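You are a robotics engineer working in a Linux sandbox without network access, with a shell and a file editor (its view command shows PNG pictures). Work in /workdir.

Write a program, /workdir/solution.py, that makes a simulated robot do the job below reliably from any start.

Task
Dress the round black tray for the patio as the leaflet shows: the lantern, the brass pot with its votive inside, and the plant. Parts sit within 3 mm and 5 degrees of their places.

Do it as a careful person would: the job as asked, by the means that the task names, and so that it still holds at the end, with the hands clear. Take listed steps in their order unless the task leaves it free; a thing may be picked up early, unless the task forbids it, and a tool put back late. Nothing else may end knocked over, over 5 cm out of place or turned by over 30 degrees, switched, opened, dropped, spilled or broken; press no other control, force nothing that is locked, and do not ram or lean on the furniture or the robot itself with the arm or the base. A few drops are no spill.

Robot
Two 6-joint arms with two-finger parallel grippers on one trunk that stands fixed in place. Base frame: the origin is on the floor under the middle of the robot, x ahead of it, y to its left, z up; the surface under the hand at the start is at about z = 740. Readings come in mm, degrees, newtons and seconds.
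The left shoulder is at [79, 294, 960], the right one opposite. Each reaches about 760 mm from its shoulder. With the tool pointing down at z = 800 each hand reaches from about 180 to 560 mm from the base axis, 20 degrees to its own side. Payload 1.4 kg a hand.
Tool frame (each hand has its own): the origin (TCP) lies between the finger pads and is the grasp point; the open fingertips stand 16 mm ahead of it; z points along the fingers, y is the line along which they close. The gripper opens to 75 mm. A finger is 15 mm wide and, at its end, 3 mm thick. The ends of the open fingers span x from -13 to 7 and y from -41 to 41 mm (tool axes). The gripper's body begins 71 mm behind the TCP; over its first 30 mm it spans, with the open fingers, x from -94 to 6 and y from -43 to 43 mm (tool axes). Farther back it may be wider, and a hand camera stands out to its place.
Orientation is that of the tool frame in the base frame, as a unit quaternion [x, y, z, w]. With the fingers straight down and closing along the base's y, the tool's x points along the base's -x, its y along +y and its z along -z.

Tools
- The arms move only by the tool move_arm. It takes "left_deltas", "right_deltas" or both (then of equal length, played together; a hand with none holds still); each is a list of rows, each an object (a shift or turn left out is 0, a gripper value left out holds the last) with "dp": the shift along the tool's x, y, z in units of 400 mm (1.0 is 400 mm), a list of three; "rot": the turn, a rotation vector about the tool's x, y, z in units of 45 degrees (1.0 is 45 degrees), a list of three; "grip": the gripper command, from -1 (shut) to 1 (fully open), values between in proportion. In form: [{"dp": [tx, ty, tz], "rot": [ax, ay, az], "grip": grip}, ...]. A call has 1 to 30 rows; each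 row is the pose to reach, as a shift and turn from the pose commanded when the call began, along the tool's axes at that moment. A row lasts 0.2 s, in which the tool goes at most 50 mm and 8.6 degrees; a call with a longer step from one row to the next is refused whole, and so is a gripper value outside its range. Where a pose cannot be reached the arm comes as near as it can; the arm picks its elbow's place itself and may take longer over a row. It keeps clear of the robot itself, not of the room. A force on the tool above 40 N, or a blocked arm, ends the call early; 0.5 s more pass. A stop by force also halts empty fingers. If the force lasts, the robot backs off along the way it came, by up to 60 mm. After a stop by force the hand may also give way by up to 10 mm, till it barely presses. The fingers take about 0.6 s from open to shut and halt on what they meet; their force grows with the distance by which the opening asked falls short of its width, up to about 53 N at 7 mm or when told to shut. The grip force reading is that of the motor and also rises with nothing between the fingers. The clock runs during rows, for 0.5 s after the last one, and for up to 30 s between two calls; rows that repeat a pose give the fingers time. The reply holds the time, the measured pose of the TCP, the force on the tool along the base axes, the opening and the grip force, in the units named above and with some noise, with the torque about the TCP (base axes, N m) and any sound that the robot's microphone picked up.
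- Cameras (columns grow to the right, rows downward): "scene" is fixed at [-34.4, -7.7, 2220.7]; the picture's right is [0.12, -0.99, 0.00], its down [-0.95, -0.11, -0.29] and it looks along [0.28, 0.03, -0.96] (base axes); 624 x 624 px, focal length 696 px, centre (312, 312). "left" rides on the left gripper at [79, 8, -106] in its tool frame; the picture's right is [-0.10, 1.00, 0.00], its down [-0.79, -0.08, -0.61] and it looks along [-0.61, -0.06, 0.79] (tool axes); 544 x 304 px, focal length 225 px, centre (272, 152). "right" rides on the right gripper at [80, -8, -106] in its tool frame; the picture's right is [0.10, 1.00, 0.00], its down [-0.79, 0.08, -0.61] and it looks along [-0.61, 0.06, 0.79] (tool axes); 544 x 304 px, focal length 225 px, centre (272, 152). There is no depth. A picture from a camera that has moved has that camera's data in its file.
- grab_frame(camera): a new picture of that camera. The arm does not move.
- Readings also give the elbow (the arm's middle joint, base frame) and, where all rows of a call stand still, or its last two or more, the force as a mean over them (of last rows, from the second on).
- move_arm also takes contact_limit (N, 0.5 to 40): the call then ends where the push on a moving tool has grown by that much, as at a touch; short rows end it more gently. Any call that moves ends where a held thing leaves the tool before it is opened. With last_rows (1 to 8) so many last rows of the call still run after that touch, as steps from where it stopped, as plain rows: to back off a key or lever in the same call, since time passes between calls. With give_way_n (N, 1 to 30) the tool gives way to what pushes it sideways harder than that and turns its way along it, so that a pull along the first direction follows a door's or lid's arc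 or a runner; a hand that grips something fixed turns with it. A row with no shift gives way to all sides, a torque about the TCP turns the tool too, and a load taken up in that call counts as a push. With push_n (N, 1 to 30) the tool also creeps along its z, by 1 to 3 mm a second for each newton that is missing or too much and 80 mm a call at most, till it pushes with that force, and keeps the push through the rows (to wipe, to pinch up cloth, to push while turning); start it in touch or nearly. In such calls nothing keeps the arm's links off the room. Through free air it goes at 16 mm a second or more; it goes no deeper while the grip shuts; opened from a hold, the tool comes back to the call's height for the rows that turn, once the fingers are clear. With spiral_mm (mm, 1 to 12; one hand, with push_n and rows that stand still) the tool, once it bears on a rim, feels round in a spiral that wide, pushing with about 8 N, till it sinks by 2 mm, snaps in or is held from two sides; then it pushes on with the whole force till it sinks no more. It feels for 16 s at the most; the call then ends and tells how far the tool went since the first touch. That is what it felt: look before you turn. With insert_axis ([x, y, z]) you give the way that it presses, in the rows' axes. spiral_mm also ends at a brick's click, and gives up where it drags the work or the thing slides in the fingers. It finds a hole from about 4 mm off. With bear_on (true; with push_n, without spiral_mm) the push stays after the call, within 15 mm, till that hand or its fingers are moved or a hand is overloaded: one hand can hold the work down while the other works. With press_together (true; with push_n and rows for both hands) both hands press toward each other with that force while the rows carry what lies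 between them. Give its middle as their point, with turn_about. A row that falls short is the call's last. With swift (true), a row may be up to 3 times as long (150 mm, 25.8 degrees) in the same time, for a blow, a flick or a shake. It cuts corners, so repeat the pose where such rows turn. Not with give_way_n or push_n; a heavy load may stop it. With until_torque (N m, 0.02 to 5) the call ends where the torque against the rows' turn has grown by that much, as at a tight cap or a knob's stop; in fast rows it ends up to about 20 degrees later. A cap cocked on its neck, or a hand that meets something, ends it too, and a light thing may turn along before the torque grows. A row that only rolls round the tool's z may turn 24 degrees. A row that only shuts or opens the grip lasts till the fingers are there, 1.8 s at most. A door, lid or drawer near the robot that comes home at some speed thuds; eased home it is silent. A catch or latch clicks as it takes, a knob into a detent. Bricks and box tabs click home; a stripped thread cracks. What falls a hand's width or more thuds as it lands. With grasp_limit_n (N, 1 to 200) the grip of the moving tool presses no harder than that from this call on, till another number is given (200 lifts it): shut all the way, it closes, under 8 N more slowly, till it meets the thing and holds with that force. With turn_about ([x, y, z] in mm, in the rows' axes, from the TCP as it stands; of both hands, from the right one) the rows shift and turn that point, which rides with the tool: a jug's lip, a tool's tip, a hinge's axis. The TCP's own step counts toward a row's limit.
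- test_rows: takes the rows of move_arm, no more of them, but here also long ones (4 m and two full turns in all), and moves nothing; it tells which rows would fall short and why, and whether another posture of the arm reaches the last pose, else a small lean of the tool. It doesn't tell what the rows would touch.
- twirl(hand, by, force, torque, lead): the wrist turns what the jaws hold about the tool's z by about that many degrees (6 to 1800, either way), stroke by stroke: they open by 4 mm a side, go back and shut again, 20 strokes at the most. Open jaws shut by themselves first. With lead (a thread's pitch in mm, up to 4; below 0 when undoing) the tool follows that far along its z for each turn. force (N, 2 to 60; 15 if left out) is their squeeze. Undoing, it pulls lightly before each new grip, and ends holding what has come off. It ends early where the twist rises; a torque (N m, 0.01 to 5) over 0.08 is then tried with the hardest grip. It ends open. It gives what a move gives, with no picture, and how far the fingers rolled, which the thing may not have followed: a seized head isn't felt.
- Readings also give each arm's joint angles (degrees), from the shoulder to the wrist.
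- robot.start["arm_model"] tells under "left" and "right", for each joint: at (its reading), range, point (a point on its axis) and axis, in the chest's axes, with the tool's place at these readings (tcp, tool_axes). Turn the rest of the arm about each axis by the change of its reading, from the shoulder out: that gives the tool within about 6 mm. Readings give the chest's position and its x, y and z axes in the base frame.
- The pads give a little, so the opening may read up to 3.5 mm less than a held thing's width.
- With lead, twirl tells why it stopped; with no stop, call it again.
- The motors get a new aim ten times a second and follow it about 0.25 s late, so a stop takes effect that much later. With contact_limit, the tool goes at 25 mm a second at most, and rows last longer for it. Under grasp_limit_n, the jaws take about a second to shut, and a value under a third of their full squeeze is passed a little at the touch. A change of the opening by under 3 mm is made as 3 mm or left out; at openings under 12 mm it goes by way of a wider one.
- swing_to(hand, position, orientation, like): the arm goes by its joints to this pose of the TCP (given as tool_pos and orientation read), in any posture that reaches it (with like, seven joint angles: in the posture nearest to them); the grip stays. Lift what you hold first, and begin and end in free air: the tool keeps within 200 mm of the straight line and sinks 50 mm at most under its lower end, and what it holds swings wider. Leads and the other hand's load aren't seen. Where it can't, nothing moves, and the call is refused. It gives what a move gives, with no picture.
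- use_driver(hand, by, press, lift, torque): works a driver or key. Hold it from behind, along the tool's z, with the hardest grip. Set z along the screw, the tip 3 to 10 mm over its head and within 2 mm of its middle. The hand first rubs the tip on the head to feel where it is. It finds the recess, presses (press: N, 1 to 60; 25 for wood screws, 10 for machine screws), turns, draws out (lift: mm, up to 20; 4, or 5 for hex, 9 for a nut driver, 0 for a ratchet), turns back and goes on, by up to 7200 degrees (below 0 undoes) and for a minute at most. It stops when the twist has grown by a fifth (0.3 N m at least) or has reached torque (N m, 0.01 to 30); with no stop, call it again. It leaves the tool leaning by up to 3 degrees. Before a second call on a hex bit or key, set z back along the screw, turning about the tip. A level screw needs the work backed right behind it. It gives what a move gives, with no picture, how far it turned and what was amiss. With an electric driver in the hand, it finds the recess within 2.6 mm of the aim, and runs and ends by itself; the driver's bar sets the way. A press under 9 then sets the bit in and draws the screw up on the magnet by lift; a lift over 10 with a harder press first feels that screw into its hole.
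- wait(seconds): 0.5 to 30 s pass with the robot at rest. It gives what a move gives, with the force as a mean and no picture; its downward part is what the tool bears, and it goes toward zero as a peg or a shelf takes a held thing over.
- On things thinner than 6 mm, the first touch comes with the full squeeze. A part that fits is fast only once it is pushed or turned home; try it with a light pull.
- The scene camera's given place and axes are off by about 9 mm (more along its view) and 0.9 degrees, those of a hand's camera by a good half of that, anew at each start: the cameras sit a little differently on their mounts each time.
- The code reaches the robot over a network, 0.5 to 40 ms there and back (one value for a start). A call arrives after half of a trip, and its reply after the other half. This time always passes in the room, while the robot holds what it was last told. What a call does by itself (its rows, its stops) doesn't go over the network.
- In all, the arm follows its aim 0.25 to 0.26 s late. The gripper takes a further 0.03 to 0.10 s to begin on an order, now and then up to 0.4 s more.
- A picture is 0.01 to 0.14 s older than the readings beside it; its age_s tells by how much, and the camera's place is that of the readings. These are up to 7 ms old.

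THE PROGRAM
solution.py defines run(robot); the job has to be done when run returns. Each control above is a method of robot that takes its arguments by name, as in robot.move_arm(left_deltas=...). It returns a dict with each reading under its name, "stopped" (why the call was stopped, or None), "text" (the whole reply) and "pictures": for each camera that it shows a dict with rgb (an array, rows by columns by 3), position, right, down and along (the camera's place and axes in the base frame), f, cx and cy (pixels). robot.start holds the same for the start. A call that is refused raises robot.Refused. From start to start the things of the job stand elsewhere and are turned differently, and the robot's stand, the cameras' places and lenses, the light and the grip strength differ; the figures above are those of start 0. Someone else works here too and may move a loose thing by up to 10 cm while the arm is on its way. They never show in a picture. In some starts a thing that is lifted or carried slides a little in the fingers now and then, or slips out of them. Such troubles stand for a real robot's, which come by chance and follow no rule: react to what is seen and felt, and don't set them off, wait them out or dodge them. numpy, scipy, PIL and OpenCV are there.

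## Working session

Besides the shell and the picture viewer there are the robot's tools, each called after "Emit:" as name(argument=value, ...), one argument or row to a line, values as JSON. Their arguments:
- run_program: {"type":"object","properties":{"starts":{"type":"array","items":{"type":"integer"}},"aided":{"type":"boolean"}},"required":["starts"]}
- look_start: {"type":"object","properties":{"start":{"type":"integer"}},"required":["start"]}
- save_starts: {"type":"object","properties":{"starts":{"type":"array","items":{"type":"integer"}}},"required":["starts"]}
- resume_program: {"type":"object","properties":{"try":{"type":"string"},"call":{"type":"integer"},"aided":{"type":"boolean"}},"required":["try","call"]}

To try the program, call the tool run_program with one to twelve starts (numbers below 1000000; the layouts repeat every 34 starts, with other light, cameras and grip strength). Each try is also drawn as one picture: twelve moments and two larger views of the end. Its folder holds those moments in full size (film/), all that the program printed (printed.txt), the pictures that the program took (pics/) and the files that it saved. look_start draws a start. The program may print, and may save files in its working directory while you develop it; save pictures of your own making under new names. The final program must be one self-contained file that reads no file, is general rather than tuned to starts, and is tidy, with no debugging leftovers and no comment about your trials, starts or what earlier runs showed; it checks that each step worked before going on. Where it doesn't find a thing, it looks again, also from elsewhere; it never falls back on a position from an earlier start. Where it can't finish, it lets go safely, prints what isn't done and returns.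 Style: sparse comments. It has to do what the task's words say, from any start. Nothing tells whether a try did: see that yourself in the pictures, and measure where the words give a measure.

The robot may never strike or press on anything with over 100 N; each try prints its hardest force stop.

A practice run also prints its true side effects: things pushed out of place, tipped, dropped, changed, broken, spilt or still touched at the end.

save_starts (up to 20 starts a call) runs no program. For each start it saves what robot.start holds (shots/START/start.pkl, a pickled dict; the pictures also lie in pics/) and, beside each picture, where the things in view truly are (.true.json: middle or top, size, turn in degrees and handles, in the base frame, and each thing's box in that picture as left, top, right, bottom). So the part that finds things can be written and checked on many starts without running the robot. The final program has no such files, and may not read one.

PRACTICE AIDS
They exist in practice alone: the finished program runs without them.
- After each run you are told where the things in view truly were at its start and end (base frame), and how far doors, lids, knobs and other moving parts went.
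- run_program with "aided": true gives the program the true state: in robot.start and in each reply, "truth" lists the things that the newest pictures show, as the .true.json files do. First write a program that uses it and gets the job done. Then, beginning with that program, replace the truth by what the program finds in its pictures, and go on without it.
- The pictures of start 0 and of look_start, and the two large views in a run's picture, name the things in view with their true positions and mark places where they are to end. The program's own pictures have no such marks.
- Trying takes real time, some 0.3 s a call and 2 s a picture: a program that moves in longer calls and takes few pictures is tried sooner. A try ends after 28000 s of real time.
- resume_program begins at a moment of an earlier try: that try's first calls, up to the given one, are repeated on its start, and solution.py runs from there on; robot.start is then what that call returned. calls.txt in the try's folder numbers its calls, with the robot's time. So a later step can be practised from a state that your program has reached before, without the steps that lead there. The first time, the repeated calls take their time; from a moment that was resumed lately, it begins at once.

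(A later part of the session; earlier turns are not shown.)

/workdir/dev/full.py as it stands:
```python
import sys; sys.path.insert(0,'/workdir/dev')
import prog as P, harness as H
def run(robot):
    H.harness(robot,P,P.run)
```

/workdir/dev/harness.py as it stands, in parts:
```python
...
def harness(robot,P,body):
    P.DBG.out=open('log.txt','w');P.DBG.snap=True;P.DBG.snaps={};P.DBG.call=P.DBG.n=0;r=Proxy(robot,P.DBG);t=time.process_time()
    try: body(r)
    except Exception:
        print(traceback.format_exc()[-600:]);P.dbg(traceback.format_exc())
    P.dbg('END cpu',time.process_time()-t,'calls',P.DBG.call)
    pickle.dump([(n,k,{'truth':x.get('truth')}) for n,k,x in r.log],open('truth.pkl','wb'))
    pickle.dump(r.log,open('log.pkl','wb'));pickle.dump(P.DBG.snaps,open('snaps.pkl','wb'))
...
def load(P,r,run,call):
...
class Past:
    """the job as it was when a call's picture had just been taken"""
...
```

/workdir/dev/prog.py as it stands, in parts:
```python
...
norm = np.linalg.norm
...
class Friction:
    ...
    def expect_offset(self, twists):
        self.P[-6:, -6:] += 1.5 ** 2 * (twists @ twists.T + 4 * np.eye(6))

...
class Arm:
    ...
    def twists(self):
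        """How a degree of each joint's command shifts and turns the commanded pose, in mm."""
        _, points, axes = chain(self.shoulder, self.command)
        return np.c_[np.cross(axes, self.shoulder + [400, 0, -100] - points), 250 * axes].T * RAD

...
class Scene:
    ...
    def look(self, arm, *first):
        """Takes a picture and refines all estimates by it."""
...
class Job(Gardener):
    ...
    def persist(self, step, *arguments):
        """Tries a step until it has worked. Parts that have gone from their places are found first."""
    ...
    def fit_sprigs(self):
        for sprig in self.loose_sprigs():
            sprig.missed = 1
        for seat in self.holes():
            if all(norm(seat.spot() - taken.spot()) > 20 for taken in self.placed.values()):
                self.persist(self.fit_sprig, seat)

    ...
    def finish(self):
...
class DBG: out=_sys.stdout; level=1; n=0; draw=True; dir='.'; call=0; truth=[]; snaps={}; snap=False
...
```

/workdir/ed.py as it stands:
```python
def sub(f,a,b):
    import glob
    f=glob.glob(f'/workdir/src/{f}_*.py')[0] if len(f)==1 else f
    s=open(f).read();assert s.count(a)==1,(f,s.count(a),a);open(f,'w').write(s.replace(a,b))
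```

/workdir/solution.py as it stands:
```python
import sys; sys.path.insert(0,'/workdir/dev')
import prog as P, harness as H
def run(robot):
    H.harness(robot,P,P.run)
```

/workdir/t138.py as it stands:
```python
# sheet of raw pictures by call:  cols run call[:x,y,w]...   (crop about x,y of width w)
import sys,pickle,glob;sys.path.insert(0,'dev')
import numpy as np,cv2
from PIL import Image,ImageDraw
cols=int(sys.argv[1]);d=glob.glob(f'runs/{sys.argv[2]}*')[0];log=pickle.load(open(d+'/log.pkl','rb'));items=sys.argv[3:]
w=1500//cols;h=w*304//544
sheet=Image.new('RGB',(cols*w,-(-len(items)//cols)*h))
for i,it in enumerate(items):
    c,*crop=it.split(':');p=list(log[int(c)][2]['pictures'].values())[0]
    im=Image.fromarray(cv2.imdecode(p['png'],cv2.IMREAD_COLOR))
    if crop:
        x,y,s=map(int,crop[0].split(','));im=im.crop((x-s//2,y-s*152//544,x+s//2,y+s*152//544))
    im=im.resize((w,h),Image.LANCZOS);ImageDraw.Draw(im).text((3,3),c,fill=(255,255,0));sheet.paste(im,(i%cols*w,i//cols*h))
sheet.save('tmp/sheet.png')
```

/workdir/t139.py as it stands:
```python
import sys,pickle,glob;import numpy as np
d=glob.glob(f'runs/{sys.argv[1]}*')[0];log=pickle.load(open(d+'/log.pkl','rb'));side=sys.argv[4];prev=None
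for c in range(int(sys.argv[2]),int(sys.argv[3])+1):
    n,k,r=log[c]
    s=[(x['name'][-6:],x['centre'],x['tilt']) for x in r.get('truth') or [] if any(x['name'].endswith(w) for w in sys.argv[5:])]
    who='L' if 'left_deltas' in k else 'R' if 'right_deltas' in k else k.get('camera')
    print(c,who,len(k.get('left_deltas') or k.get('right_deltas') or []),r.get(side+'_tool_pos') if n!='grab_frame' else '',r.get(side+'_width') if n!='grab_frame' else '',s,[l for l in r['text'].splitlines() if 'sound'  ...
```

```bash
cd /workdir; python - <<'E'
from ed import sub
sub('h','> 16 * RAD:','> 14 * RAD:')
E
cat src/e_scene.py
```

```text
# ---------------------------------------------------------------- the scene

SLIDES = (.8, (1, 1, 3), 2), (.8, (2, 2, 13), 3), (.5, (7, 7, 9), 10)
SHOVES = (.62, (5, 5, .3), (.3, .3, 4)), (.62, (12, 12, 1), (1, 1, 10))
SPRIG_RESTS = (23, [0]), (63, [0]), (45, [-20, 20, 40]), (107, [90]), (130, [0, 30, 60])
SPRIG_PROBES = np.array(
    [(r, z, 0) for r, z in ((0, 72), (0, 86), (0, 101), (0, 116), (0, 130), (12, 85), (-12, 85), (13, 102), (-13, 102), (11, 119), (-11, 119))]
    + [(0, z, 1) for z in (4, 12, 20, 28, 36, 44, 52)]
    + [(r, z, 2) for r, z in ((28, 85), (-28, 85), (28, 115), (-28, 115), (0, 145), (14, 141), (-14, 141))]
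    + [(r, z, 3) for r, z in ((0, -6), (9, 15), (-9, 15), (9, 35), (-9, 35), (12, 54), (-12, 54))], float)
SLAB = Shape([(-152, 0), (152, 0), (152, 68), (-152, 68)], depth=1040), shift(z=829)
PROP = Shape([(0, 0), (193, 0), (134, 265)], depth=250)
BOARD = np.array([(20, -210, 40), (20, 210, 40), (134, 210, 265), (134, -210, 265)], float)
TRUNK = Shape([(-130, 0), (50, 0), (50, 550), (-130, 550)], depth=280), shift(z=890)


class Scene:
    """All that is known about the arms and the things, and the ways to learn more by looking."""

    def __init__(self, robot):
        self.robot, self.belief = robot, Belief()
        self.left, self.right = self.arms = [Arm(self, name) for name in ('left', 'right')]
        self.parts = {name: Thing(self.belief, name) for name in SHAPES if name not in ('hand', 'sprig')}
        self.sprigs = [Thing(self.belief, 'sprig') for _ in HOLES]
        self.tray, self.planter, self.leaflet, self.block = (self.parts[name] for name in ('tray', 'planter', 'leaflet', 'block'))
        self.wood, self.setbacks = {}, 0
        self.random = np.random.default_rng(0)

    def known(self):
        return [thing for thing in [*self.parts.values(), *self.sprigs] if thing.T is not None]

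    def bodies(self, ignore=()):
        """Shapes and poses of the things and of the robot's stand."""
        things = [thing for thing in self.known() if thing not in ignore]
        return [(thing.shape, thing.pose()) for thing in things] + [(PROP, self.leaflet.T)] * (self.leaflet in things) + [SLAB]

    def other(self, arm):
        return self.right if arm is self.left else self.left

    def look(self, arm, *first):
        """Takes a picture and refines all estimates by it."""
        picture = self.robot.grab_frame(camera=arm.name)['pictures'][arm.name]
        axes = Rotation.from_matrix(np.transpose([picture[k] for k in ('right', 'down', 'along')])).as_matrix()
        arm.moved(joints_for(arm.shoulder, pose(axes, picture['position']) @ inverse(arm.mount)))
        view = View(picture['rgb'], arm)
        dbg_view(self, view, 'before', first)
        if arm.hand_looks < 4 and arm.width > OPEN - 1 and not arm.held:
            self.see_hand(view)
        view.mask_hand()
        view.mask_arm(self.other(arm))
        eye = arm.camera()[:3, 3]
        rest = sorted(self.known(), key=lambda thing: norm(thing.spot() - eye) / thing.shape.radius ** .5)
        for thing in [*first, *(thing for thing in rest if thing not in first)]:
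            self.track(view, thing, thing in first or thing.missed > 0)
        view.camera, view.q, view.lash = arm.camera(), arm.q, arm.lash
        dbg_view(self, view, 'after', first)
        return view

    def absorb(self, fit, relative, blur):
        H = np.linalg.solve(np.eye(6) + fit.H * blur ** 2, fit.H)

        def measure():
            T, J = relative()
            return gap(fit.T, T) + fit.rest, J

        self.belief.fuse(measure, H)

    def rest(self, thing, host, spot, play):
        """Takes into account that a thing stands flat on a spot of its host, within some play."""
        def measure():
            left = np.r_[spot() - thing.spot(), np.cross(thing.pose()[:3, 2], [0, 0, 1])]
            return left, thing.jacobian() - lever(thing.spot() - host.spot()) @ host.jacobian() * [[1], [1], [1], [0], [0], [0]]

        self.belief.fuse(measure, np.diag(sigmas((play, play, .6), (.3, .3, 1e3)) ** -2))

    def see_hand(self, view):
        arm = view.arm

        def relative():
            lens, J = arm.lens(), np.zeros((6, len(self.belief.P)))
            J[:, arm.index[LENS]] = -both(lens).T @ lever(-lens[:3, 3])
            return inverse(lens), J

        T, J = relative()
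        fit = view.fit(SHAPES['hand'], T, J @ self.belief.P @ J.T)
        dbg('hand', arm.name, fit and (fit.count, round(fit.match, 2)))
        if fit and fit.match > .6:
            self.absorb(fit, relative, sigmas(.25, .25))
            arm.hand_looks += 1

    def relative(self, arm, thing):
        """A thing's pose as an arm's camera sees it, and how that depends on the estimates."""
        camera = arm.camera()
        return inverse(camera) @ thing.pose(), both(camera).T @ (thing.jacobian() - arm.jacobian(thing.spot(), True))

    def in_front(self, arm, thing):
        back = inverse(arm.camera())
        return [(shape, back @ T) for shape, T in self.bodies([thing])]

    def hidden(self, points, eye, ignore, *margins):
        return any(shape.hides(carry(inverse(T), points), (inverse(T) @ np.r_[eye, 1])[:3], *margins).any() for shape, T in self.bodies(ignore))

    def covered(self, thing):
        """Whether a part as wide as it stands or hangs close over it, and shades its edges."""
        offsets = [other.spot() - thing.spot() for other in self.parts.values()
                   if other is not thing and other.T is not None and -8 < other.shape.radius - thing.shape.radius < 40]
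        return not thing.holder and any(norm(off[:2]) < 20 and -2 < off[Z] < thing.shape.height + 12 for off in offsets)

    def track(self, view, thing, follow=False):
        """Refines the estimates by one thing's outline. follow: also if it has moved a little."""
        arm = view.arm
        T, J = self.relative(arm, thing)
        if norm(T[:3, 3]) > 700 or not len(view.visible(thing.shape, T)):
            return None
        S, others = J @ self.belief.P @ J.T, self.in_front(arm, thing)
        faded, lattice = thing.shape.fades if thing.shaded else None, thing.name == 'sleeve'
        if lattice and thing.holder is self.other(arm):
            faded, follow = PALE, False  # from the side, any of its rows may pass for its foot
        fit, moved = view.fit(thing.shape, T, S, others, faded), None
        if lattice and thing.holder is arm and fit and fit.count < 130:
            return None  # a glimpse of it fits in too many ways
        axes = both(arm.camera())
        for content, *slip in (SLIDES if thing.holder else SHOVES) if follow and fit and fit.count >= 24 else ():
            if fit.match < content / (1 + (thing is self.tray)):
                again = view.fit(thing.shape, T, S + axes.T @ thing.spread(*slip) @ axes, others, faded)
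                sure = .85 if fit.count < 60 and self.covered(thing) else .6
                if again and again.match > max(sure, fit.match + (1 - content) / 2 + 3 / fit.count) and again.count > .7 * fit.count:
                    dbg('moved', thing.name, fit.match, again.match, gap(again.T, fit.T) / sigmas(1, 1))
                    fit, moved = again, slip
        for slide in (-8, 8, -16, 16) if follow and thing.shape.tip and fit and fit.count >= 20 and fit.match < .8 else ():
            slip = 4 * abs(thing.pose()[:3, 2]), 0
            again = view.fit(thing.shape, T @ shift(z=slide), S + axes.T @ thing.spread(*slip) @ axes, others)
            if again and again.match > max(.87, fit.match + .12 + 2 / fit.count) and again.count > .9 * fit.count:
                dbg('moved along', slide, fit.count, fit.match, again.count, again.match, gap(again.T, fit.T) / sigmas(1, 1))
                fit, moved = again, (4 * slip[0] + 1, 1)
        if moved:
            thing.loosen(*moved)
        view.fits[thing] = fit
        if fit and fit.match > .45:
            self.absorb(fit, lambda: self.relative(arm, thing), sigmas((.2, .2, .4), .35))
            thing.missed = 0
        elif fit and fit.count >= 30 and fit.likeness < .25 and not self.covered(thing):
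            thing.missed += 1
        if thing.name == 'votive' and not thing.holder and fit and fit.match > .4 and self.wrong_end(view, thing):
            dbg('FLIP', thing.name)
            thing.put(thing.T @ shift(z=thing.shape.height) @ spin(X, np.pi), sigmas(3, 2))
        return fit

    def wrong_end(self, view, votive):
        """Whether its other end faces the camera than was thought: the top shows wax, the bottom pink glass."""
        camera = view.arm.camera()
        sight = camera[:3, 3] - votive.middle()
        facing = unit(sight) @ votive.T[:3, 2]
        dots = carry(votive.T, circle(7, 37 * (facing > 0), np.arange(12) * np.pi / 6))
        seen = carry(inverse(camera), dots)
        if abs(facing) < .58 or norm(sight) > 400 or not view.shows(seen).all() or self.hidden(dots, camera[:3, 3], [votive], 4., 1.5):
            return False
        return abs(sample(self.colours(view)['pink'], pixels(seen), cv2.INTER_NEAREST).mean() - (facing < 0)) > .8

    def revisit(self, views, thing):
        """Tracks a newly found thing in earlier pictures."""
        for view in views:
            arm = view.arm
            now = arm.q, arm.lash
            arm.moved(view.q)
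            arm.lash = view.lash
            self.track(view, thing)
            view.camera = arm.camera()
            arm.moved(now[0])
            arm.lash = now[1]

    def colours(self, view):
        if not hasattr(view, 'masks'):
            view.masks = view.colours(self.wood.get(view.arm, 235 * WOOD))
        return view.masks

    def learn_wood(self, views):
        """The table's colour in an arm's camera, taken from around the tray."""
        found = []
        for view in views:
            ring = carry(inverse(view.camera), self.tray.spot() + circle(185, 0, np.arange(0, 6.28, .02)))
            found.extend(sample(view.rgb, pixels(ring))[view.shows(ring)])
            vars(view).pop('masks', None)
        found = np.array(found, float)
        self.wood[views[0].arm] = np.median(found[found[:, 0] > 1.4 * found[:, 2]], axis=0)

    def candidates(self, views, shape, xs, ys, z, yaws, blur, lying):
        """The likeliest poses of a shape on a grid of places, best first."""
        x, y = grid(xs, ys)
        spots = np.c_[x, y, z + 0 * x]
        posture, marks, eye = np.eye(4), shape.paint, np.array([200., 0, 400] if yaws is None else [0, 0, 500.])
        if lying:
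            posture, marks = shape.on_side, [(.6 * shape.radius, shape.radius, marks[0][2])]
            eye = np.array([-2 * shape.height, 0, shape.height / 2])
        painted, seen = np.zeros((2, len(marks) or 1, len(x)))
        for view, (k, (r, height, colour)) in itertools.product(views, enumerate(marks)):
            ring = circle(r, height, np.arange(8) * np.pi / 4)
            points = carry(inverse(view.camera), spots[:, None] + ring)
            seen[k] += view.shows(points).mean(1)
            painted[k] += (sample(self.colours(view)[colour], pixels(points), cv2.INTER_NEAREST) * (points[..., Z] > 25)).mean(1)
        paint = (painted / (seen + .15) + .05).prod(0) ** (1 / len(painted)) if marks else 1 + 0 * x
        for thing in self.known():
            if thing.name not in ('tray', 'sprig') and not thing.holder and (z == TABLE or lying):
                paint *= thing.shape.distance(carry(inverse(thing.T), spots + [0, 0, 2])) > max(shape.radius - 25, 8 if lying else -9)
        chosen = np.argsort(-paint)[:min((paint > .25).sum(), 2000 if lying else 16000)]
        sums, edges = np.zeros((2, len(chosen), 1 if yaws is None else len(yaws))), shape.sketch(eye)
        for view, k in itertools.product(views, range(sums.shape[2])):
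            sight = view.camera[:3, 3] - spots[chosen]
            facing = np.arctan2(sight[:, Y], sight[:, X]) if yaws is None else yaws[k]
            poses = inverse(view.camera) @ shift(*spots[chosen].T) @ spin(Z, facing) @ posture
            ahead = (abs(pixels(poses[:, :3, 3]) - CENTRE) < CENTRE + shape.span * FOCAL / 150).all(1) | (shape.span > 150)
            if ahead.any():
                sums[:, ahead, k] += np.clip(400 / norm(sight[ahead], axis=1), 0, 1) ** 2 * view.score(edges, poses[ahead], blur)
        scores, found = sums[0] / (sums[1] + .4) * paint[chosen, None], []
        for i in np.argsort(-scores.max(1)):
            if all(norm(spots[chosen[i]] - T[:3, 3]) > 20 for T in found):
                found.append(shift(*spots[chosen[i]]) @ spin(Z, 0 if yaws is None else yaws[scores[i].argmax()]))
                dbg('  cand', spots[chosen[i]], round(scores[i].max(), 2), round(paint[chosen[i]], 2), level=2)
                if len(found) == 4:
                    break
        return [T @ spin(Z, half_turn) @ posture for T in found for half_turn in (0, np.pi)[:1 + lying]]

    def turn_planter(self, views, T):
        """The planter's pose, turned so that its holes lie on those in the pictures."""
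        poses = T @ spin(Z, np.arange(0, 90, 3) * RAD)
        dots = np.vstack([hole + circle(r, 0, np.arange(8) * np.pi / 4) for hole in HOLES for r in (3, 6)])
        total = 0
        for view in views:
            points = carry(inverse(view.camera) @ poses, dots)
            light = view.lab[..., 0]
            rough = abs(cv2.GaussianBlur(light, (0, 0), .6) - cv2.GaussianBlur(light, (0, 0), 2.5))
            clear = ~SHAPES['planter'].hides(carry(poses, dots).reshape(-1, 3) - T[:3, 3], view.camera[:3, 3] - T[:3, 3], 6., 3.)
            total = total + (np.minimum(sample(rough, pixels(points)), 8) * view.shows(points) * clear.reshape(len(poses), -1)).sum(1)
        return poses[np.argmax(total)]

    def find(self, thing, views, z=TABLE, near=None, reach=170, lying=False, lean=0.):
        """Searches pictures for a thing: standing, leaning by about so many degrees or lying. True if it was found."""
        xs, ys, yaws, blur, doubt = np.arange(130, 860, 4.), np.arange(-660, 720, 4.), None, 1.5, 5
        if lying:
            yaws, blur = np.arange(0, 180, 12) * RAD, 2
        elif thing is self.tray:
            xs, ys, blur, doubt = np.arange(200, 640, 8.), np.arange(-260, 340, 8.), 4, 20
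        elif thing is self.leaflet:
            x, y, _ = self.tray.spot()
            xs, ys, yaws, blur = x + np.arange(160, 330, 5.), y + np.arange(-240, 240, 7.), np.arange(-18, 19, 2) * RAD, 2
        elif thing.name == 'block':
            yaws, blur = np.arange(0, 90, 9) * RAD, 2
        if near is not None:
            xs, ys = xs[abs(xs - near[X]) < reach], ys[abs(ys - near[Y]) < reach]
        thing.T, thing.holder, best = None, None, (0, None)
        sigma = sigmas((doubt, doubt, doubt / 2 + lean / 2), (doubt / 8 + lean, doubt / 8 + lean, 3 + 4 * lying))
        for T in self.candidates(views, thing.shape, xs, ys, z, yaws, blur, lying):
            if thing is self.planter and not lying:
                T = self.turn_planter(views, T)
            good, count = 0, 12
            for view in views:
                back = inverse(view.camera)
                S = both(back) * sigma ** 2 @ both(back).T
                others = [(shape, back @ there) for shape, there in self.bodies()]
                fit = norm((back @ T)[:3, 3]) < 700 and view.fit(thing.shape, back @ T, S, others)
                if fit:
                    good, count = good + fit.match * fit.count, count + fit.count
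            dbg('  try', thing.name, T[:3, 3], round(good / count, 2), count, level=2)
            merit = (good / count - .5) * (count if lying else 1)
            if merit > best[0] + .1 * (best[1] is not None):
                best = merit, T
        if best[1] is not None:
            thing.put(best[1], sigma if lying or lean else sigmas((doubt, doubt, .15), (.1, .1, 5 * (thing is not self.tray))))
            self.revisit(sorted(views, key=lambda view: norm(view.camera[:3, 3] - thing.spot())), thing)
        dbg('find', thing.name, thing.T is not None and thing.spot(), round(best[0], 2))
        return thing.T is not None

    def greenery(self, view):
        """How green each pixel is, and the height of what may hide a sprig there."""
        rgb = cv2.GaussianBlur(np.float32(view.rgb), (0, 0), .8) * np.float32(WOOD / self.wood[view.arm])
        red, green, blue = cv2.split(rgb)
        excess = (green - np.maximum(red, blue)) / (green + red + .03)
        cover = np.where(view.free > 0, 0, 2000).astype(np.float32)
        back = inverse(view.camera)
        for shape, T in self.bodies([self.tray, *self.sprigs]):
            points = carry(T, subdivide(BOARD[[0, 1, 2, 3, 0]], 20) if shape is self.leaflet.shape else shape.skin)
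            seen = carry(back, points)
            seen = seen[seen[:, Z] > 15]
            if len(seen) > 2 and shape is not PROP:
                inside = cv2.fillConvexPoly(np.zeros_like(view.free), cv2.convexHull(np.int32(pixels(seen))), 1)
                cover = np.maximum(cover, np.float32(inside * points[:, Z].max()))
                excess -= inside * (.08 * (shape is self.planter.shape) + (shape is self.leaflet.shape))
        return np.clip((excess - .03) / .09, 0, 1) * view.free, cover

    @staticmethod
    def sprig_shares(maps, middles, axes):
        """The green share of the leaves, the stem and beside each, given the leaves' middle and the way the top points."""
        total, weight = np.zeros((2, 4, len(middles)))
        for view, (green, cover) in maps:
            eye = view.camera[:3, 3]
            across = unit(np.cross(axes, eye - middles))
            points = middles[:, None] + SPRIG_PROBES[:, :1] * across[:, None] + (SPRIG_PROBES[:, 1:2] - LEAVES) * axes[:, None]
            seen = carry(inverse(view.camera), points)
            uv = pixels(seen)
            value = sample(green, uv)
            counts = view.shows(seen) & ((value > .5) | (sample(cover, uv, cv2.INTER_NEAREST) < points[..., Z]))
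            near = np.clip(400 / norm(eye - middles, axis=1), 0, 1.3) ** 2
            for k in range(4):
                group = SPRIG_PROBES[:, 2] == k
                total[k] += near * (value * counts)[:, group].mean(1)
                weight[k] += near * counts[:, group].mean(1)
        return total / (weight + .12)

    def leafy(self, view, sprig):
        T = sprig.pose()
        shares = self.sprig_shares([(view, self.greenery(view))], (T @ [0, 0, LEAVES, 1])[None, :3], T[None, :3, 2])
        dbg('leafy', shares[:, 0])
        return shares[0, 0] > .55

    def sprig_score(self, maps, middles, axes):
        """How well sprigs fit the pictures. One that does not lie flat on the table needs something to rest on."""
        leaves, stem, by_leaves, by_stem = self.sprig_shares(maps, middles, axes)
        points = middles + np.array([0, 40, 70, 95])[:, None, None] * -axes
        room = np.min([shape.distance(carry(inverse(T), points)) for shape, T in self.bodies([self.leaflet, *self.sprigs])], 0)
        propped = (room[0] < 30) | (room[1:].min(0) < 10)
        raised = np.maximum(abs(middles[:, Z] - TABLE - 23), 80 * abs(axes[:, Z]))
        sunk = np.maximum(np.maximum(TABLE + 2 - points[3, :, Z], TABLE + 20 - points[0, :, Z]), np.minimum(16 - room[0], 20))
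        return (leaves * (.6 + .6 * stem - .35 * by_stem - .3 * by_leaves)
                - np.clip(.015 * (raised - 3), 0, np.where(propped, .06, .4)) - .015 * np.maximum(sunk, 0))

    def socket(self, sprig, near):
        """Takes a sprig to stand in the hole of the block or the planter that is close to this point. False if there is none."""
        for host, holes in (self.block, SOCKETS), (self.planter, HOLES):
            for foot in holes - [0, 0, SPRIG_DEPTH] if host.T is not None else ():
                def spot():
                    return (host.pose() @ np.r_[foot, 1])[:3]

                if norm((spot() - near)[:2]) < 22:
                    sprig.put(shift(*spot()), sigmas(8, 3))
                    self.rest(sprig, host, spot, .7)
                    sprig.loosen(0, 2)
                    return True
        return False

    def find_sprigs(self, views, sprigs):
        """Searches pictures for these sprigs; those that do not show become unknown."""
        maps = [(view, self.greenery(view)) for view in views]
        random = np.random.default_rng(0)
        x, y = grid(np.arange(130, 870, 7.), np.arange(-700, 330, 7.))

        def erase(sprig):
            for view, (green, cover) in maps:
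                seen = carry(inverse(view.camera) @ sprig.pose(), sprig.shape.skin * [1.1, 1.1, 1])
                for part in (seen[sprig.shape.skin[:, Z] > 60], seen[sprig.shape.skin[:, Z] < 65]):
                    if part[:, Z].min() > 15:
                        hull = cv2.convexHull(np.int32(pixels(part)))
                        cv2.fillConvexPoly(green, hull, 0)
                        cv2.fillConvexPoly(cover, hull, 2000)

        def likeliest(height, rises):
            spots, total, weight = np.c_[x, y, TABLE + height + 0 * x], 0, .3
            for view, (green, cover) in maps:
                seen = carry(inverse(view.camera), spots)
                value = sample(cv2.blur(green, (7, 7)), pixels(seen))
                counts = view.shows(seen) & ((value > .4) | (sample(cover, pixels(seen), cv2.INTER_NEAREST) < spots[:, Z]))
                total, weight = total + value * counts, weight + counts
            heading, rise = grid(np.arange(0, 360, 8 if rises != [90] else 360) * RAD, np.array(rises) * RAD)
            middles = spots[np.argsort(-total / weight)[:240]][random.permutation(240)[:150 // len(rises)]].repeat(len(rise), 0)
            axes = np.tile(circle(np.cos(rise), np.sin(rise), heading), (len(middles) // len(rise), 1))
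            free = [1, 1, rises != [0]]
            for mm, share, keep in ((5, .12, 25), (3, .07, 10), (1.5, .03, 3)):
                best = np.argsort(-self.sprig_score(maps, middles, axes))[:keep].repeat(600 // keep)
                middles = middles[best] + random.normal(size=(len(best), 3)) * mm * free
                axes = unit(axes[best] + random.normal(size=(len(best), 3)) * share * free)
            scores = self.sprig_score(maps, middles, axes)
            return scores.max(), middles[scores.argmax()], axes[scores.argmax()]

        for sprig in self.sprigs:
            if sprig in sprigs:
                sprig.T = sprig.holder = None
            elif sprig.T is not None:
                erase(sprig)
        for sprig in sprigs:
            score, middle, axis = max((likeliest(*rest) for rest in SPRIG_RESTS), key=lambda found: found[0])
            dbg('sprig', middle - 32 * axis, axis, score)
            if score < .5:
                return
            if axis[Z] < .9 or not self.socket(sprig, middle):
                sprig.put(along(axis, middle - LEAVES * axis), sigmas((4, 4, 2), (1.5, 1.5, 3)) if abs(axis[Z]) < .01 else sigmas(4, 3))
            self.revisit(views, sprig)
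            erase(sprig)
```

```bash
cd /workdir; cat runs/03[456]*/log.txt runs/040*/log.txt | grep -E "^\[[0-9]+\] (TROUBLE|UNSTACK)" | sed -E 's/^\[[0-9]+\] //' | cut -c1-80 | sort | uniq -c | sort -rn; cat > t148.py <<'E'
# 'moved' on sprigs that lie still in truth
import sys,pickle,glob,re,numpy as np
for d in sorted(sum([glob.glob(f'runs/{r}*') for r in sys.argv[1:]],[])):
    L=open(d+'/log.txt').read().splitlines();last={};out=[]
    for i,l in enumerate(L):
        m=re.match(r'\[(\d+)\] moved sprig \S+ \S+ \[(.*)\]',l)
        t=re.match(r'\[(\d+)\]\s+\| sprig true \[(.*?)\] t(\d+).*err \[(.*?)\]',l)
        if m: pend=(m[1],np.linalg.norm(np.array(m[2].split(),float)[:3]))
        if t:
            key=tuple(map(int,t[2].split()));e=np.array(t[4].split(),float)
            if key in last and key[2]<765 and np.linalg.norm(e-last[key])>5 and np.linalg.norm(e)<30: out.append(f'{t[1]}:{key[:2]} {np.linalg.norm(e-last[key]):.0f}')
            last[key]=e
    if out: print(d[5:],' '.join(out))
E
python t148.py 034 035 036 040
```

```text
     11 TROUBLE Trouble('the sprig is not where it was')
     10 TROUBLE Trouble('the right arm was stopped')
      9 TROUBLE Trouble('no sprig is within reach')
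      8 TROUBLE Trouble('the right arm cannot reach that far')
      8 TROUBLE Trouble('the lantern base is not in its place')
      7 UNSTACK pot
      7 TROUBLE Trouble('the votive was not found')
      7 TROUBLE Trouble('the fingers are not around the sprig')
      6 TROUBLE Trouble('the pot is not in its place')
      6 TROUBLE Trouble('the planter is not in its place')
      5 TROUBLE Trouble('the pot lid is not where it was')
      4 TROUBLE in recovery the left arm cannot reach that far
      4 TROUBLE Trouble('the pot is not where it was')
      4 TROUBLE Trouble('the left arm was stopped')
      3 UNSTACK lantern base
      3 TROUBLE in recovery the sleeve has slipped
      3 TROUBLE Trouble('the sprig is not in the fingers')
      2 UNSTACK votive
      2 TROUBLE Trouble('the sprig cannot be made out')
      2 TROUBLE Trouble('the sleeve is not where it was')
      2 TROUBLE Trouble('the sleeve has slipped')
      2 TROUBLE Trouble('the sleeve does not go into its place')
      2 TROUBLE Trouble('the pot lid is not in its place')
      2 TROUBLE Trouble('the pot lid cannot be brought to its place')
      2 TROUBLE Trouble('the planter is not where it was')
      1 UNSTACK sleeve
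      1 UNSTACK candle
      1 TROUBLE, the last Trouble('the votive was not found') Error Traceback (most rece
      1 TROUBLE, the last Trouble('no sprig is within reach') Error Traceback (most rece
      1 TROUBLE in recovery the right arm cannot reach that far
      1 TROUBLE Trouble('the votive does not go into its place')
      1 TROUBLE Trouble('the sleeve is not in its place')
      1 TROUBLE Trouble('the left arm cannot reach that far')
      1 TROUBLE Trouble('the lantern lid is not where it was')
      1 TROUBLE Trouble('the lantern base is not where it was')
034_start320 525:(299, -261) 5
034_start329 830:(817, -292) 6
035_start351 619:(304, -427) 18
035_start354 626:(290, -405) 12
035_start363 943:(792, -277) 15
036_start388 584:(297, -408) 6
040_start415 1109:(270, -120) 8
040_start423 608:(250, -259) 5
040_start433 507:(601, -423) 7 514:(601, -423) 20 516:(601, -423) 11 579:(260, -385) 6 1008:(435, -560) 10
```

```bash
cd /workdir; grep -E "over pot lid|play r|aim|moved|TROUBLE|choose|\| pot" runs/040_start415/log.txt | awk -F'[][]' '($2>=312 && $2<=404)' | cut -c1-150 | grep -v "| pot lid true" | head -130
```

```text
[312] choose pot lid left 0.47 pitch 32.0
[312] choose pot lid left 0.47 pitch 32.0
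    [313] play r 16 q [-72.    -4.12  94.16  80.28   0.4   -0.2 ] err [ 0.    0.88 -0.84  0.28  0.4  -0.2 ] way [-1  1 -1  1 -1 -1]
[330] over pot lid [-0.57 -0.21 38.68] 0.44
    [330] aim [-0.11 -0.4 ] [0. 0.] [0. 0.]
    [332] play r 38 q [ 40.07  25.01 120.87 -16.31  35.88  81.5 ] err [-0.03 -0.1   0.04  0.36 -0.05 -0.35] way [ 1  1 -1 -1  1 -1]
[333] over pot lid [ 0.71 -0.08 37.45] 2.19
    [335] play r 38 q [-72.14  -4.94  94.77  80.22   0.27  -0.21] err [-0.14  0.06 -0.23  0.22  0.27 -0.21] way [-1  1 -1  1 -1 -1]
[337] moved pot lid 0.65 0.78 [ 0.06  1.06  0.14 -1.59 -1.3   0.5 ]
[337] over pot lid [ 0.38  0.93 24.78] 2.55
    [337] aim [ 0.1  -0.41] [0. 0.] [0. 0.]
[339] over pot lid [ 0.19  1.61 13.03] 0.45
    [339] aim [ 0.25 -0.18] [0. 0.] [0. 0.]
[341] over pot lid [1.26 0.44 2.35] 0.85
    [341] aim [ 0.25 -0.18] [0. 0.] [ 1.   -0.21]
[344] over pot lid [-1.09  1.35 23.04] 0.32
    [344] aim [0.14 0.06] [0. 0.] [ 1.   -0.21]
[346] over pot lid [-1.24  0.43 12.77] 0.2
    [346] aim [-0.04 -0.03] [0. 0.] [ 1.   -0.21]
[348] over pot lid [ 2.16 -1.34  1.91] 0.95
    [348] aim [-0.04 -0.03] [0. 0.] [ 1.6  -1.31]
[351] over pot lid [-0.71 -0.44 39.59] 0.46
    [351] aim [-0.   -0.37] [0. 0.] [ 1.6  -1.31]
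    [353] play r 38 q [ 39.89  25.29 120.56 -16.62  35.69  81.8 ] err [-0.1   0.13  0.02 -0.09 -0.2  -0.05] way [ 1  1 -1 -1  1 -1]
[354] over pot lid [-1.2   0.15 36.56] 2.21
    [356] play r 38 q [-71.98  -5.    95.32  79.62   0.11   0.2 ] err [ 0.02  0.    0.32 -0.38  0.11  0.2 ] way [-1  1 -1  1 -1 -1]
[358] moved pot lid 0.58 0.79 [-0.    0.43 -0.05 -0.55  0.31 -0.19]
[358] over pot lid [-0.78  0.05 24.94] 2.57
    [358] aim [ 0.02 -0.55] [0. 0.] [ 1.6  -1.31]
[360] over pot lid [-0.98  0.8  13.98] 0.59
    [360] aim [-0.03 -0.46] [0. 0.] [ 1.6  -1.31]
[362] over pot lid [ 2.52 -1.28  2.1 ] 0.95
    [362] aim [-0.03 -0.46] [0. 0.] [ 1.6 -1.6]
[365] over pot lid [-1.46  1.36 22.91] 0.34
    [365] aim [-0.23 -0.16] [0. 0.] [ 1.6 -1.6]
[367] over pot lid [-0.07  0.88 11.62] 0.12
    [367] aim [ 0.05 -0.01] [0. 0.] [ 1.6 -1.6]
[369] over pot lid [ 2.13 -0.55  1.88] 1.18
    [369] aim [ 0.05 -0.01] [0. 0.] [ 1.6 -1.6]
[372] over pot lid [-3.22  1.22 38.4 ] 0.18
    [372] aim [-0.65  0.3 ] [0. 0.] [ 1.6 -1.6]
    [374] play r 38 q [ 40.24  25.74 120.07 -16.51  35.68  81.9 ] err [-0.01  0.19 -0.26  0.24 -0.17  0.  ] way [ 1  1 -1 -1  1 -1]
[375] over pot lid [-3.98  1.03 35.37] 3.0
    [377] play r 38 q [-72.28  -5.27  95.14  79.9    0.31  -0.2 ] err [-0.28 -0.27  0.14 -0.1   0.31 -0.2 ] way [-1  1 -1  1 -1 -1]
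[379] moved pot lid 0.6 0.82 [-0.13  0.88  0.11 -1.33 -1.63  0.27]
[379] over pot lid [ 1.37 -1.14 27.03] 2.59
    [379] aim [ 0.05 -0.19] [0. 0.] [ 1.6 -1.6]
[381] over pot lid [-0.71  0.3  13.89] 0.7
    [381] aim [ 0.14 -0.19] [0. 0.] [ 1.6 -1.6]
[383] over pot lid [1.04 0.43 2.44] 0.98
    [383] aim [ 0.14 -0.19] [0. 0.] [ 1.6  -1.57]
[386] over pot lid [-1.89  1.74 22.02] 0.17
    [386] aim [-0.2  0.3] [0. 0.] [ 1.6  -1.57]
[388] over pot lid [-0.05 -0.09 13.68] 0.19
    [388] aim [0.11 0.15] [0. 0.] [ 1.6  -1.57]
[390] over pot lid [ 0.75 -0.78  2.57] 1.02
    [390] aim [0.11 0.15] [0. 0.] [ 1.6 -1.6]
[393] over pot lid [-0.7   0.61 21.97] 0.02
    [393] aim [0.2  0.23] [0. 0.] [ 1.6 -1.6]
[395] over pot lid [-0.44  0.57 13.64] 0.09
    [395] aim [0.37 0.32] [0. 0.] [ 1.6 -1.6]
[397] over pot lid [0.91 0.35 2.35] 0.8
    [397] aim [0.37 0.32] [0. 0.] [ 1.6 -1.6]
[402] over pot lid [ 0.94 -0.01  1.67] 0.14
[402] TROUBLE Trouble('the pot lid is not in its place')
[404] choose pot lid left 0.85 pitch 0.0
[404] choose pot lid left 0.99 pitch 24.0
```

```bash
cd /workdir; python t139.py 040_start415 328 404 left 'brass pot' 'pot lid' | grep -E "^[0-9]+ (L|R)" | cut -c1-170 | head -50; python t138.py 3 040_start415 330 333 339 341 348 402
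```

```text
329 L 5 [327.3, 170.2, 893.8] 16.9 [('ss pot', [330.0, 179.0, 776.0], 0), ('ot lid', [330.0, 178.0, 861.0], 3)] []
331 R 30 [328.0, 170.1, 894.8] 16.9 [('ss pot', [330.0, 179.0, 776.0], 0), ('ot lid', [330.0, 178.0, 861.0], 3)] []
332 R 8 [328.2, 170.0, 895.0] 16.9 [('ss pot', [330.0, 179.0, 776.0], 0), ('ot lid', [331.0, 178.0, 862.0], 3)] []
334 R 30 [329.0, 170.0, 895.4] 16.9 [('ss pot', [330.0, 179.0, 776.0], 0), ('ot lid', [331.0, 178.0, 862.0], 3)] []
335 R 8 [329.2, 170.0, 895.6] 16.9 [('ss pot', [330.0, 179.0, 776.0], 0), ('ot lid', [332.0, 177.0, 862.0], 3)] []
336 L 8 [327.4, 173.4, 881.7] 16.9 [('ss pot', [330.0, 179.0, 776.0], 0), ('ot lid', [330.0, 180.0, 847.0], 1)] []
338 L 6 [328.2, 171.1, 868.4] 16.9 [('ss pot', [330.0, 179.0, 776.0], 0), ('ot lid', [331.0, 180.0, 835.0], 3)] []
340 L 7 [329.0, 168.8, 857.1] 16.9 [('ss pot', [330.0, 179.0, 776.0], 0), ('ot lid', [333.0, 178.0, 824.0], 2)] []
342 L 11 [330.3, 170.2, 881.9] 16.9 [('ss pot', [330.0, 179.0, 776.0], 0), ('ot lid', [333.0, 178.0, 847.0], 2)] []
343 L 5 [326.8, 170.1, 878.2] 16.9 [('ss pot', [330.0, 179.0, 776.0], 0), ('ot lid', [330.0, 180.0, 845.0], 3)] []
345 L 6 [327.0, 168.4, 867.8] 16.9 [('ss pot', [330.0, 179.0, 776.0], 0), ('ot lid', [330.0, 179.0, 835.0], 3)] []
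347 L 7 [329.9, 167.6, 856.8] 16.9 [('ss pot', [331.0, 179.0, 777.0], 1), ('ot lid', [333.0, 177.0, 824.0], 2)] []
349 L 18 [330.7, 169.3, 898.1] 16.9 [('ss pot', [331.0, 179.0, 776.0], 0), ('ot lid', [333.0, 177.0, 863.0], 2)] []
350 L 5 [328.5, 169.9, 895.1] 16.9 [('ss pot', [331.0, 179.0, 776.0], 0), ('ot lid', [331.0, 178.0, 862.0], 3)] []
352 R 30 [327.8, 170.5, 893.9] 16.9 [('ss pot', [331.0, 179.0, 776.0], 0), ('ot lid', [331.0, 178.0, 861.0], 3)] []
353 R 8 [327.6, 170.6, 893.6] 16.9 [('ss pot', [331.0, 179.0, 776.0], 0), ('ot lid', [330.0, 178.0, 861.0], 3)] []
355 R 30 [327.0, 171.0, 893.0] 16.9 [('ss pot', [331.0, 179.0, 776.0], 0), ('ot lid', [330.0, 179.0, 860.0], 3)] []
356 R 8 [326.7, 170.8, 892.8] 16.9 [('ss pot', [331.0, 179.0, 776.0], 0), ('ot lid', [329.0, 179.0, 859.0], 3)] []
357 L 7 [327.5, 172.4, 881.8] 16.9 [('ss pot', [331.0, 179.0, 776.0], 0), ('ot lid', [330.0, 179.0, 847.0], 1)] []
359 L 6 [328.5, 170.5, 869.0] 16.9 [('ss pot', [331.0, 179.0, 776.0], 0), ('ot lid', [331.0, 179.0, 836.0], 3)] []
361 L 8 [330.3, 168.1, 856.8] 16.9 [('ss pot', [331.0, 179.0, 777.0], 1), ('ot lid', [334.0, 178.0, 824.0], 2)] []
363 L 11 [331.3, 169.5, 881.6] 16.9 [('ss pot', [331.0, 179.0, 776.0], 0), ('ot lid', [334.0, 178.0, 847.0], 2)] []
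364 L 5 [327.7, 171.5, 877.8] 16.9 [('ss pot', [331.0, 179.0, 776.0], 0), ('ot lid', [331.0, 180.0, 845.0], 3)] []
366 L 5 [329.9, 169.1, 866.0] 16.9 [('ss pot', [331.0, 179.0, 776.0], 0), ('ot lid', [333.0, 179.0, 833.0], 3)] []
368 L 7 [330.7, 167.6, 856.5] 16.9 [('ss pot', [332.0, 179.0, 777.0], 1), ('ot lid', [335.0, 178.0, 824.0], 2)] []
370 L 18 [331.8, 170.2, 898.4] 16.9 [('ss pot', [332.0, 179.0, 776.0], 0), ('ot lid', [334.0, 178.0, 864.0], 2)] []
371 L 5 [327.1, 169.9, 893.0] 16.9 [('ss pot', [332.0, 179.0, 776.0], 0), ('ot lid', [330.0, 179.0, 860.0], 3)] []
373 R 30 [326.1, 169.8, 892.0] 16.9 [('ss pot', [332.0, 179.0, 776.0], 0), ('ot lid', [329.0, 179.0, 859.0], 3)] []
374 R 8 [325.9, 169.8, 891.8] 16.9 [('ss pot', [332.0, 179.0, 776.0], 0), ('ot lid', [329.0, 179.0, 859.0], 3)] []
376 R 30 [325.5, 170.1, 891.2] 16.9 [('ss pot', [332.0, 179.0, 776.0], 0), ('ot lid', [329.0, 179.0, 858.0], 4)] []
377 R 8 [325.4, 170.1, 891.0] 16.9 [('ss pot', [332.0, 179.0, 776.0], 0), ('ot lid', [328.0, 180.0, 858.0], 4)] []
378 L 6 [331.0, 171.4, 883.7] 16.9 [('ss pot', [332.0, 179.0, 776.0], 0), ('ot lid', [334.0, 178.0, 849.0], 1)] []
380 L 7 [330.4, 170.2, 868.9] 16.9 [('ss pot', [332.0, 179.0, 776.0], 0), ('ot lid', [332.0, 179.0, 836.0], 3)] []
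382 L 8 [331.0, 169.4, 856.9] 16.9 [('ss pot', [332.0, 179.0, 776.0], 0), ('ot lid', [334.0, 179.0, 824.0], 2)] []
384 L 11 [333.3, 171.0, 882.2] 16.9 [('ss pot', [332.0, 179.0, 776.0], 0), ('ot lid', [335.0, 179.0, 848.0], 2)] []
385 L 5 [328.4, 170.4, 876.5] 16.9 [('ss pot', [332.0, 179.0, 776.0], 0), ('ot lid', [332.0, 180.0, 844.0], 3)] []
387 L 5 [330.7, 168.5, 868.4] 16.9 [('ss pot', [332.0, 179.0, 776.0], 0), ('ot lid', [334.0, 178.0, 835.0], 3)] []
389 L 8 [330.9, 167.8, 857.0] 16.9 [('ss pot', [332.0, 179.0, 776.0], 0), ('ot lid', [335.0, 178.0, 824.0], 2)] []
391 L 11 [333.1, 169.5, 882.0] 16.9 [('ss pot', [332.0, 179.0, 776.0], 0), ('ot lid', [335.0, 177.0, 847.0], 2)] []
392 L 5 [330.9, 169.9, 876.4] 16.9 [('ss pot', [332.0, 179.0, 776.0], 0), ('ot lid', [333.0, 179.0, 844.0], 3)] []
394 L 5 [330.5, 168.4, 868.1] 16.9 [('ss pot', [332.0, 179.0, 776.0], 0), ('ot lid', [333.0, 179.0, 835.0], 3)] []
396 L 8 [331.5, 167.4, 856.9] 16.9 [('ss pot', [333.0, 179.0, 776.0], 1), ('ot lid', [335.0, 178.0, 824.0], 2)] []
398 L 6 [332.5, 167.9, 857.3] 28.8 [('ss pot', [333.0, 179.0, 776.0], 0), ('ot lid', [334.0, 178.0, 822.0], 0)] []
399 L 8 [332.4, 168.8, 885.5] 28.8 [('ss pot', [333.0, 179.0, 776.0], 0), ('ot lid', [334.0, 178.0, 822.0], 0)] []
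401 L 24 [304.9, 135.8, 977.4] 75.0 [('ss pot', [333.0, 179.0, 776.0], 0), ('ot lid', [334.0, 178.0, 822.0], 0)] []
403 L 11 [317.9, 145.2, 951.4] 75.0 [('ss pot', [333.0, 179.0, 776.0], 0), ('ot lid', [334.0, 178.0, 822.0], 0)] []
```

View /workdir/tmp/sheet.png

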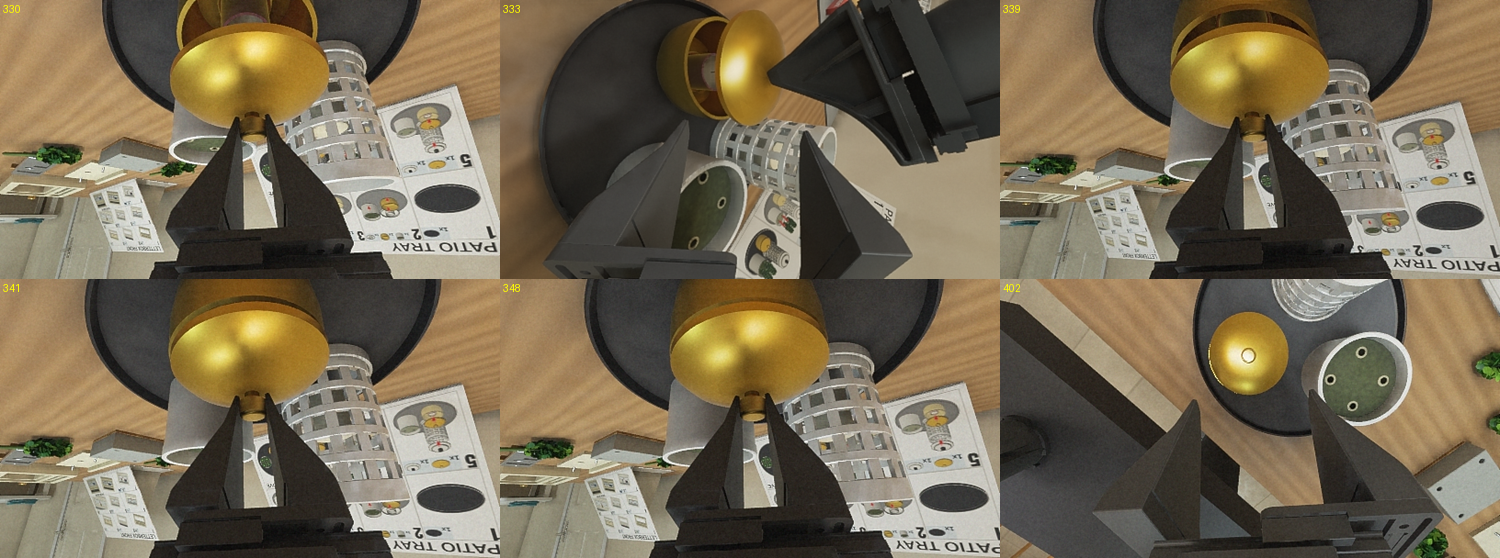

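```bash
cd /workdir; python build.py; cat dev/resume.py; python - <<'E'
import pickle
for run,a,b in ('040_start433',510,520),('040_start415',822,832):
    s=pickle.load(open(f'/workdir/runs/{run}/snaps.pkl','rb'));print([c for c in s if a<=c<=b])
E
```

```text
import sys; sys.path.insert(0,'/workdir/dev')
import prog as P, harness as H, numpy as np, pickle
def resumed(r,run,call):
    """the job of a past run, just after the picture of this call, now on the live robot"""
    job,arm,first=H.Past(run).at(call);P.DBG.call=call;P.DBG.snap=False
    job.look(arm,*first);job.robot=r;P.DBG.snap=True
    return job
def rest_of(job,only=None):
    try:
        while to_do := [name for name in job.seats if job.parts[name] not in job.placed and (only is None or name in only)]:
            job.persist(job.fit_part,to_do[0])
    except P.Trouble as t: print('Stopped',t)
    job.finish()
[514, 516, 518, 520]
[826, 828, 830, 832]
```

```bash
cd /workdir; cat > dev/resume_cases.py <<'E'
import sys; sys.path.insert(0,'/workdir/dev')
import prog as P, harness as H, resume as R, pickle, numpy as np
CASES=[('040_start433',514,'right'),('040_start415',826,'right')]
def body(r):
    for run,call,side in CASES:
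        log=pickle.load(open(f'/workdir/runs/{run}/log.pkl','rb'))
        then=log[call][2]['pictures'][side]['position']
        now=r.start['pictures'][side]['position'] if side in r.start.get('pictures',{}) else [0,0,0]
        if np.linalg.norm(np.subtract(then,now))<3: break
    else: print('no case',r.start.keys(),now);return
    print(run,call)
    job,arm,first=H.Past(run).at(call);P.DBG.call=call;P.DBG.snap=False
    for a in job.arms:
        a.friction.P=P.block_diag(a.friction.P,np.zeros((6,6)));a.friction.expect_offset(a.twists())
    job.look(arm,*first);job.robot=r;P.DBG.snap=True
    try: job.fit_sprigs();job.persist(job.review)
    except P.Trouble as t: print('Stopped',t)
    job.finish()
def run(robot):
    H.harness(robot,P,body)
E
cp dev/resume_cases.py solution.py
```

```text
(no output)
```

Emit:
resume_program(
  try="040_start433",
  call=514,
  aided=true,
)

```text
start 433: the program ran to its end; ended at 1276 s after 180 calls; force stops 1, the hardest at 40 N; side effects: none; picture: runs/041_start433/film.png
truly, at the start (base frame, mm): round tray middle [324.0, -47.0, 750.0], turned -88.0 degrees; lantern base middle [245.0, 200.0, 754.0], turned -90.0 degrees; battery candle middle [499.0, 273.0, 785.0], turned 74.0 degrees; lattice sleeve middle [385.0, 223.0, 815.0], turned 11.0 degrees; lantern lid middle [238.0, 359.0, 761.0], turned -81.0 degrees; brass pot middle [250.0, -309.0, 771.0], turned 163.0 degrees; scented votive middle [509.0, 378.0, 762.0], turned -113.0 degrees; pot lid middle [244.0, -523.0, 762.0], turned -31.0 degrees; round planter middle [398.0, -311.0, 789.0], turned -91.0 degrees; boxwood sprig middle [509.0, -538.0, 762.0], turned 91.0 degrees; boxwood sprig middle [601.0, -423.0, 762.0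], turned -64.0 degrees; boxwood sprig middle [389.0, -559.0, 762.0], turned 44.0 degrees; boxwood sprig middle [507.0, -294.0, 762.0], turned -129.0 degrees; sprig block middle [410.0, -460.0, 760.0], turned -90.0 degrees; face panel middle [280.0, -720.0, 756.0], turned -90.0 degrees; panel rest middle [280.0, -720.0, 746.0], turned -90.0 degrees
truly, at the end (base frame, mm): round tray middle [324.0, -47.0, 750.0], turned -88.0 degrees; lantern base middle [395.0, 3.0, 759.0], turned -70.0 degrees; battery candle middle [394.0, 3.0, 797.0], turned 85.0 degrees; lattice sleeve middle [395.0, 2.0, 827.0], turned -15.0 degrees; lantern lid middle [394.0, 4.0, 916.0], turned 159.0 degrees; brass pot middle [248.0, -12.0, 776.0], turned -165.0 degrees; pot lid middle [247.0, -12.0, 822.0], turned 89.0 degrees; round planter middle [334.0, -131.0, 794.0], turned -89.0 degrees; boxwood sprig middle [358.0, -107.0, 858.0], turned 117.0 degrees; boxwood sprig middle [307.0, -106.0, 858.0], turned 117.0 degrees; boxwood sprig middle [310.0, -156.0, 858.0], turned 87.0 degrees; boxwood sprig middle [357.0, -155.0, 858.0], turned 175.0 degrees; time plate middle [320.0, 595.0, 758.0], turned -90.0 degrees; day plate middle [385.0, 570.0, 758.0], turned -90.0 degrees; face panel middle [280.0, -720.0, 756.0], turned -90.0 degrees; panel rest middle [280.0, -720.0, 746.0], turned -90.0 degrees
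040_start433 514
The tray is dressed.
```

Emit:
resume_program(
  try="040_start415",
  call=826,
  aided=true,
)

```text
start 415: the program ran to its end; ended at 1776 s after 175 calls; force stops 0; side effects: none; picture: runs/042_start415/film.png
truly, at the start (base frame, mm): round tray middle [406.0, 144.0, 750.0], turned -90.0 degrees; lantern base middle [303.0, 437.0, 754.0], turned -77.0 degrees; battery candle middle [463.0, 392.0, 785.0], turned -22.0 degrees; lattice sleeve middle [458.0, 547.0, 815.0], turned -96.0 degrees; lantern lid middle [311.0, 607.0, 761.0], turned 74.0 degrees; brass pot middle [284.0, -117.0, 771.0], turned -107.0 degrees; scented votive middle [661.0, 446.0, 762.0], turned -113.0 degrees; pot lid middle [295.0, -260.0, 762.0], turned -90.0 degrees; round planter middle [446.0, -103.0, 789.0], turned -84.0 degrees; boxwood sprig middle [642.0, -126.0, 762.0], turned -122.0 degrees; boxwood sprig middle [590.0, -331.0, 762.0], turned 170.0 degrees; boxwood sprig middle [318.0, -370.0, 762.0], turned 126.0 degrees; boxwood sprig middle [610.0, -240.0, 762.0], turned -130.0 degrees; face panel middle [330.0, -520.0, 756.0], turned -90.0 degrees; panel rest middle [330.0, -520.0, 746.0], turned -90.0 degrees; sprig block middle [460.0, -260.0, 760.0], turned -90.0 degrees
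truly, at the end (base frame, mm): round tray middle [406.0, 144.0, 750.0], turned -90.0 degrees; lantern base middle [475.0, 193.0, 759.0], turned -127.0 degrees; lattice sleeve middle [476.0, 193.0, 827.0], turned -143.0 degrees; lantern lid middle [475.0, 193.0, 916.0], turned 4.0 degrees; brass pot middle [328.0, 180.0, 776.0], turned -119.0 degrees; pot lid middle [329.0, 180.0, 822.0], turned -16.0 degrees; round planter middle [414.0, 59.0, 794.0], turned -90.0 degrees; boxwood sprig middle [388.0, 32.0, 858.0], turned 154.0 degrees; boxwood sprig middle [439.0, 35.0, 858.0], turned -162.0 degrees; boxwood sprig middle [439.0, 83.0, 858.0], turned 154.0 degrees; boxwood sprig middle [390.0, 84.0, 858.0], turned -146.0 degrees; face panel middle [330.0, -520.0, 756.0], turned -90.0 degrees; panel rest middle [330.0, -520.0, 746.0], turned -90.0 degrees; letterbox hatch middle [470.0, -520.0, 753.0], turned -90.0 degrees
040_start415 826
The tray is dressed.
```

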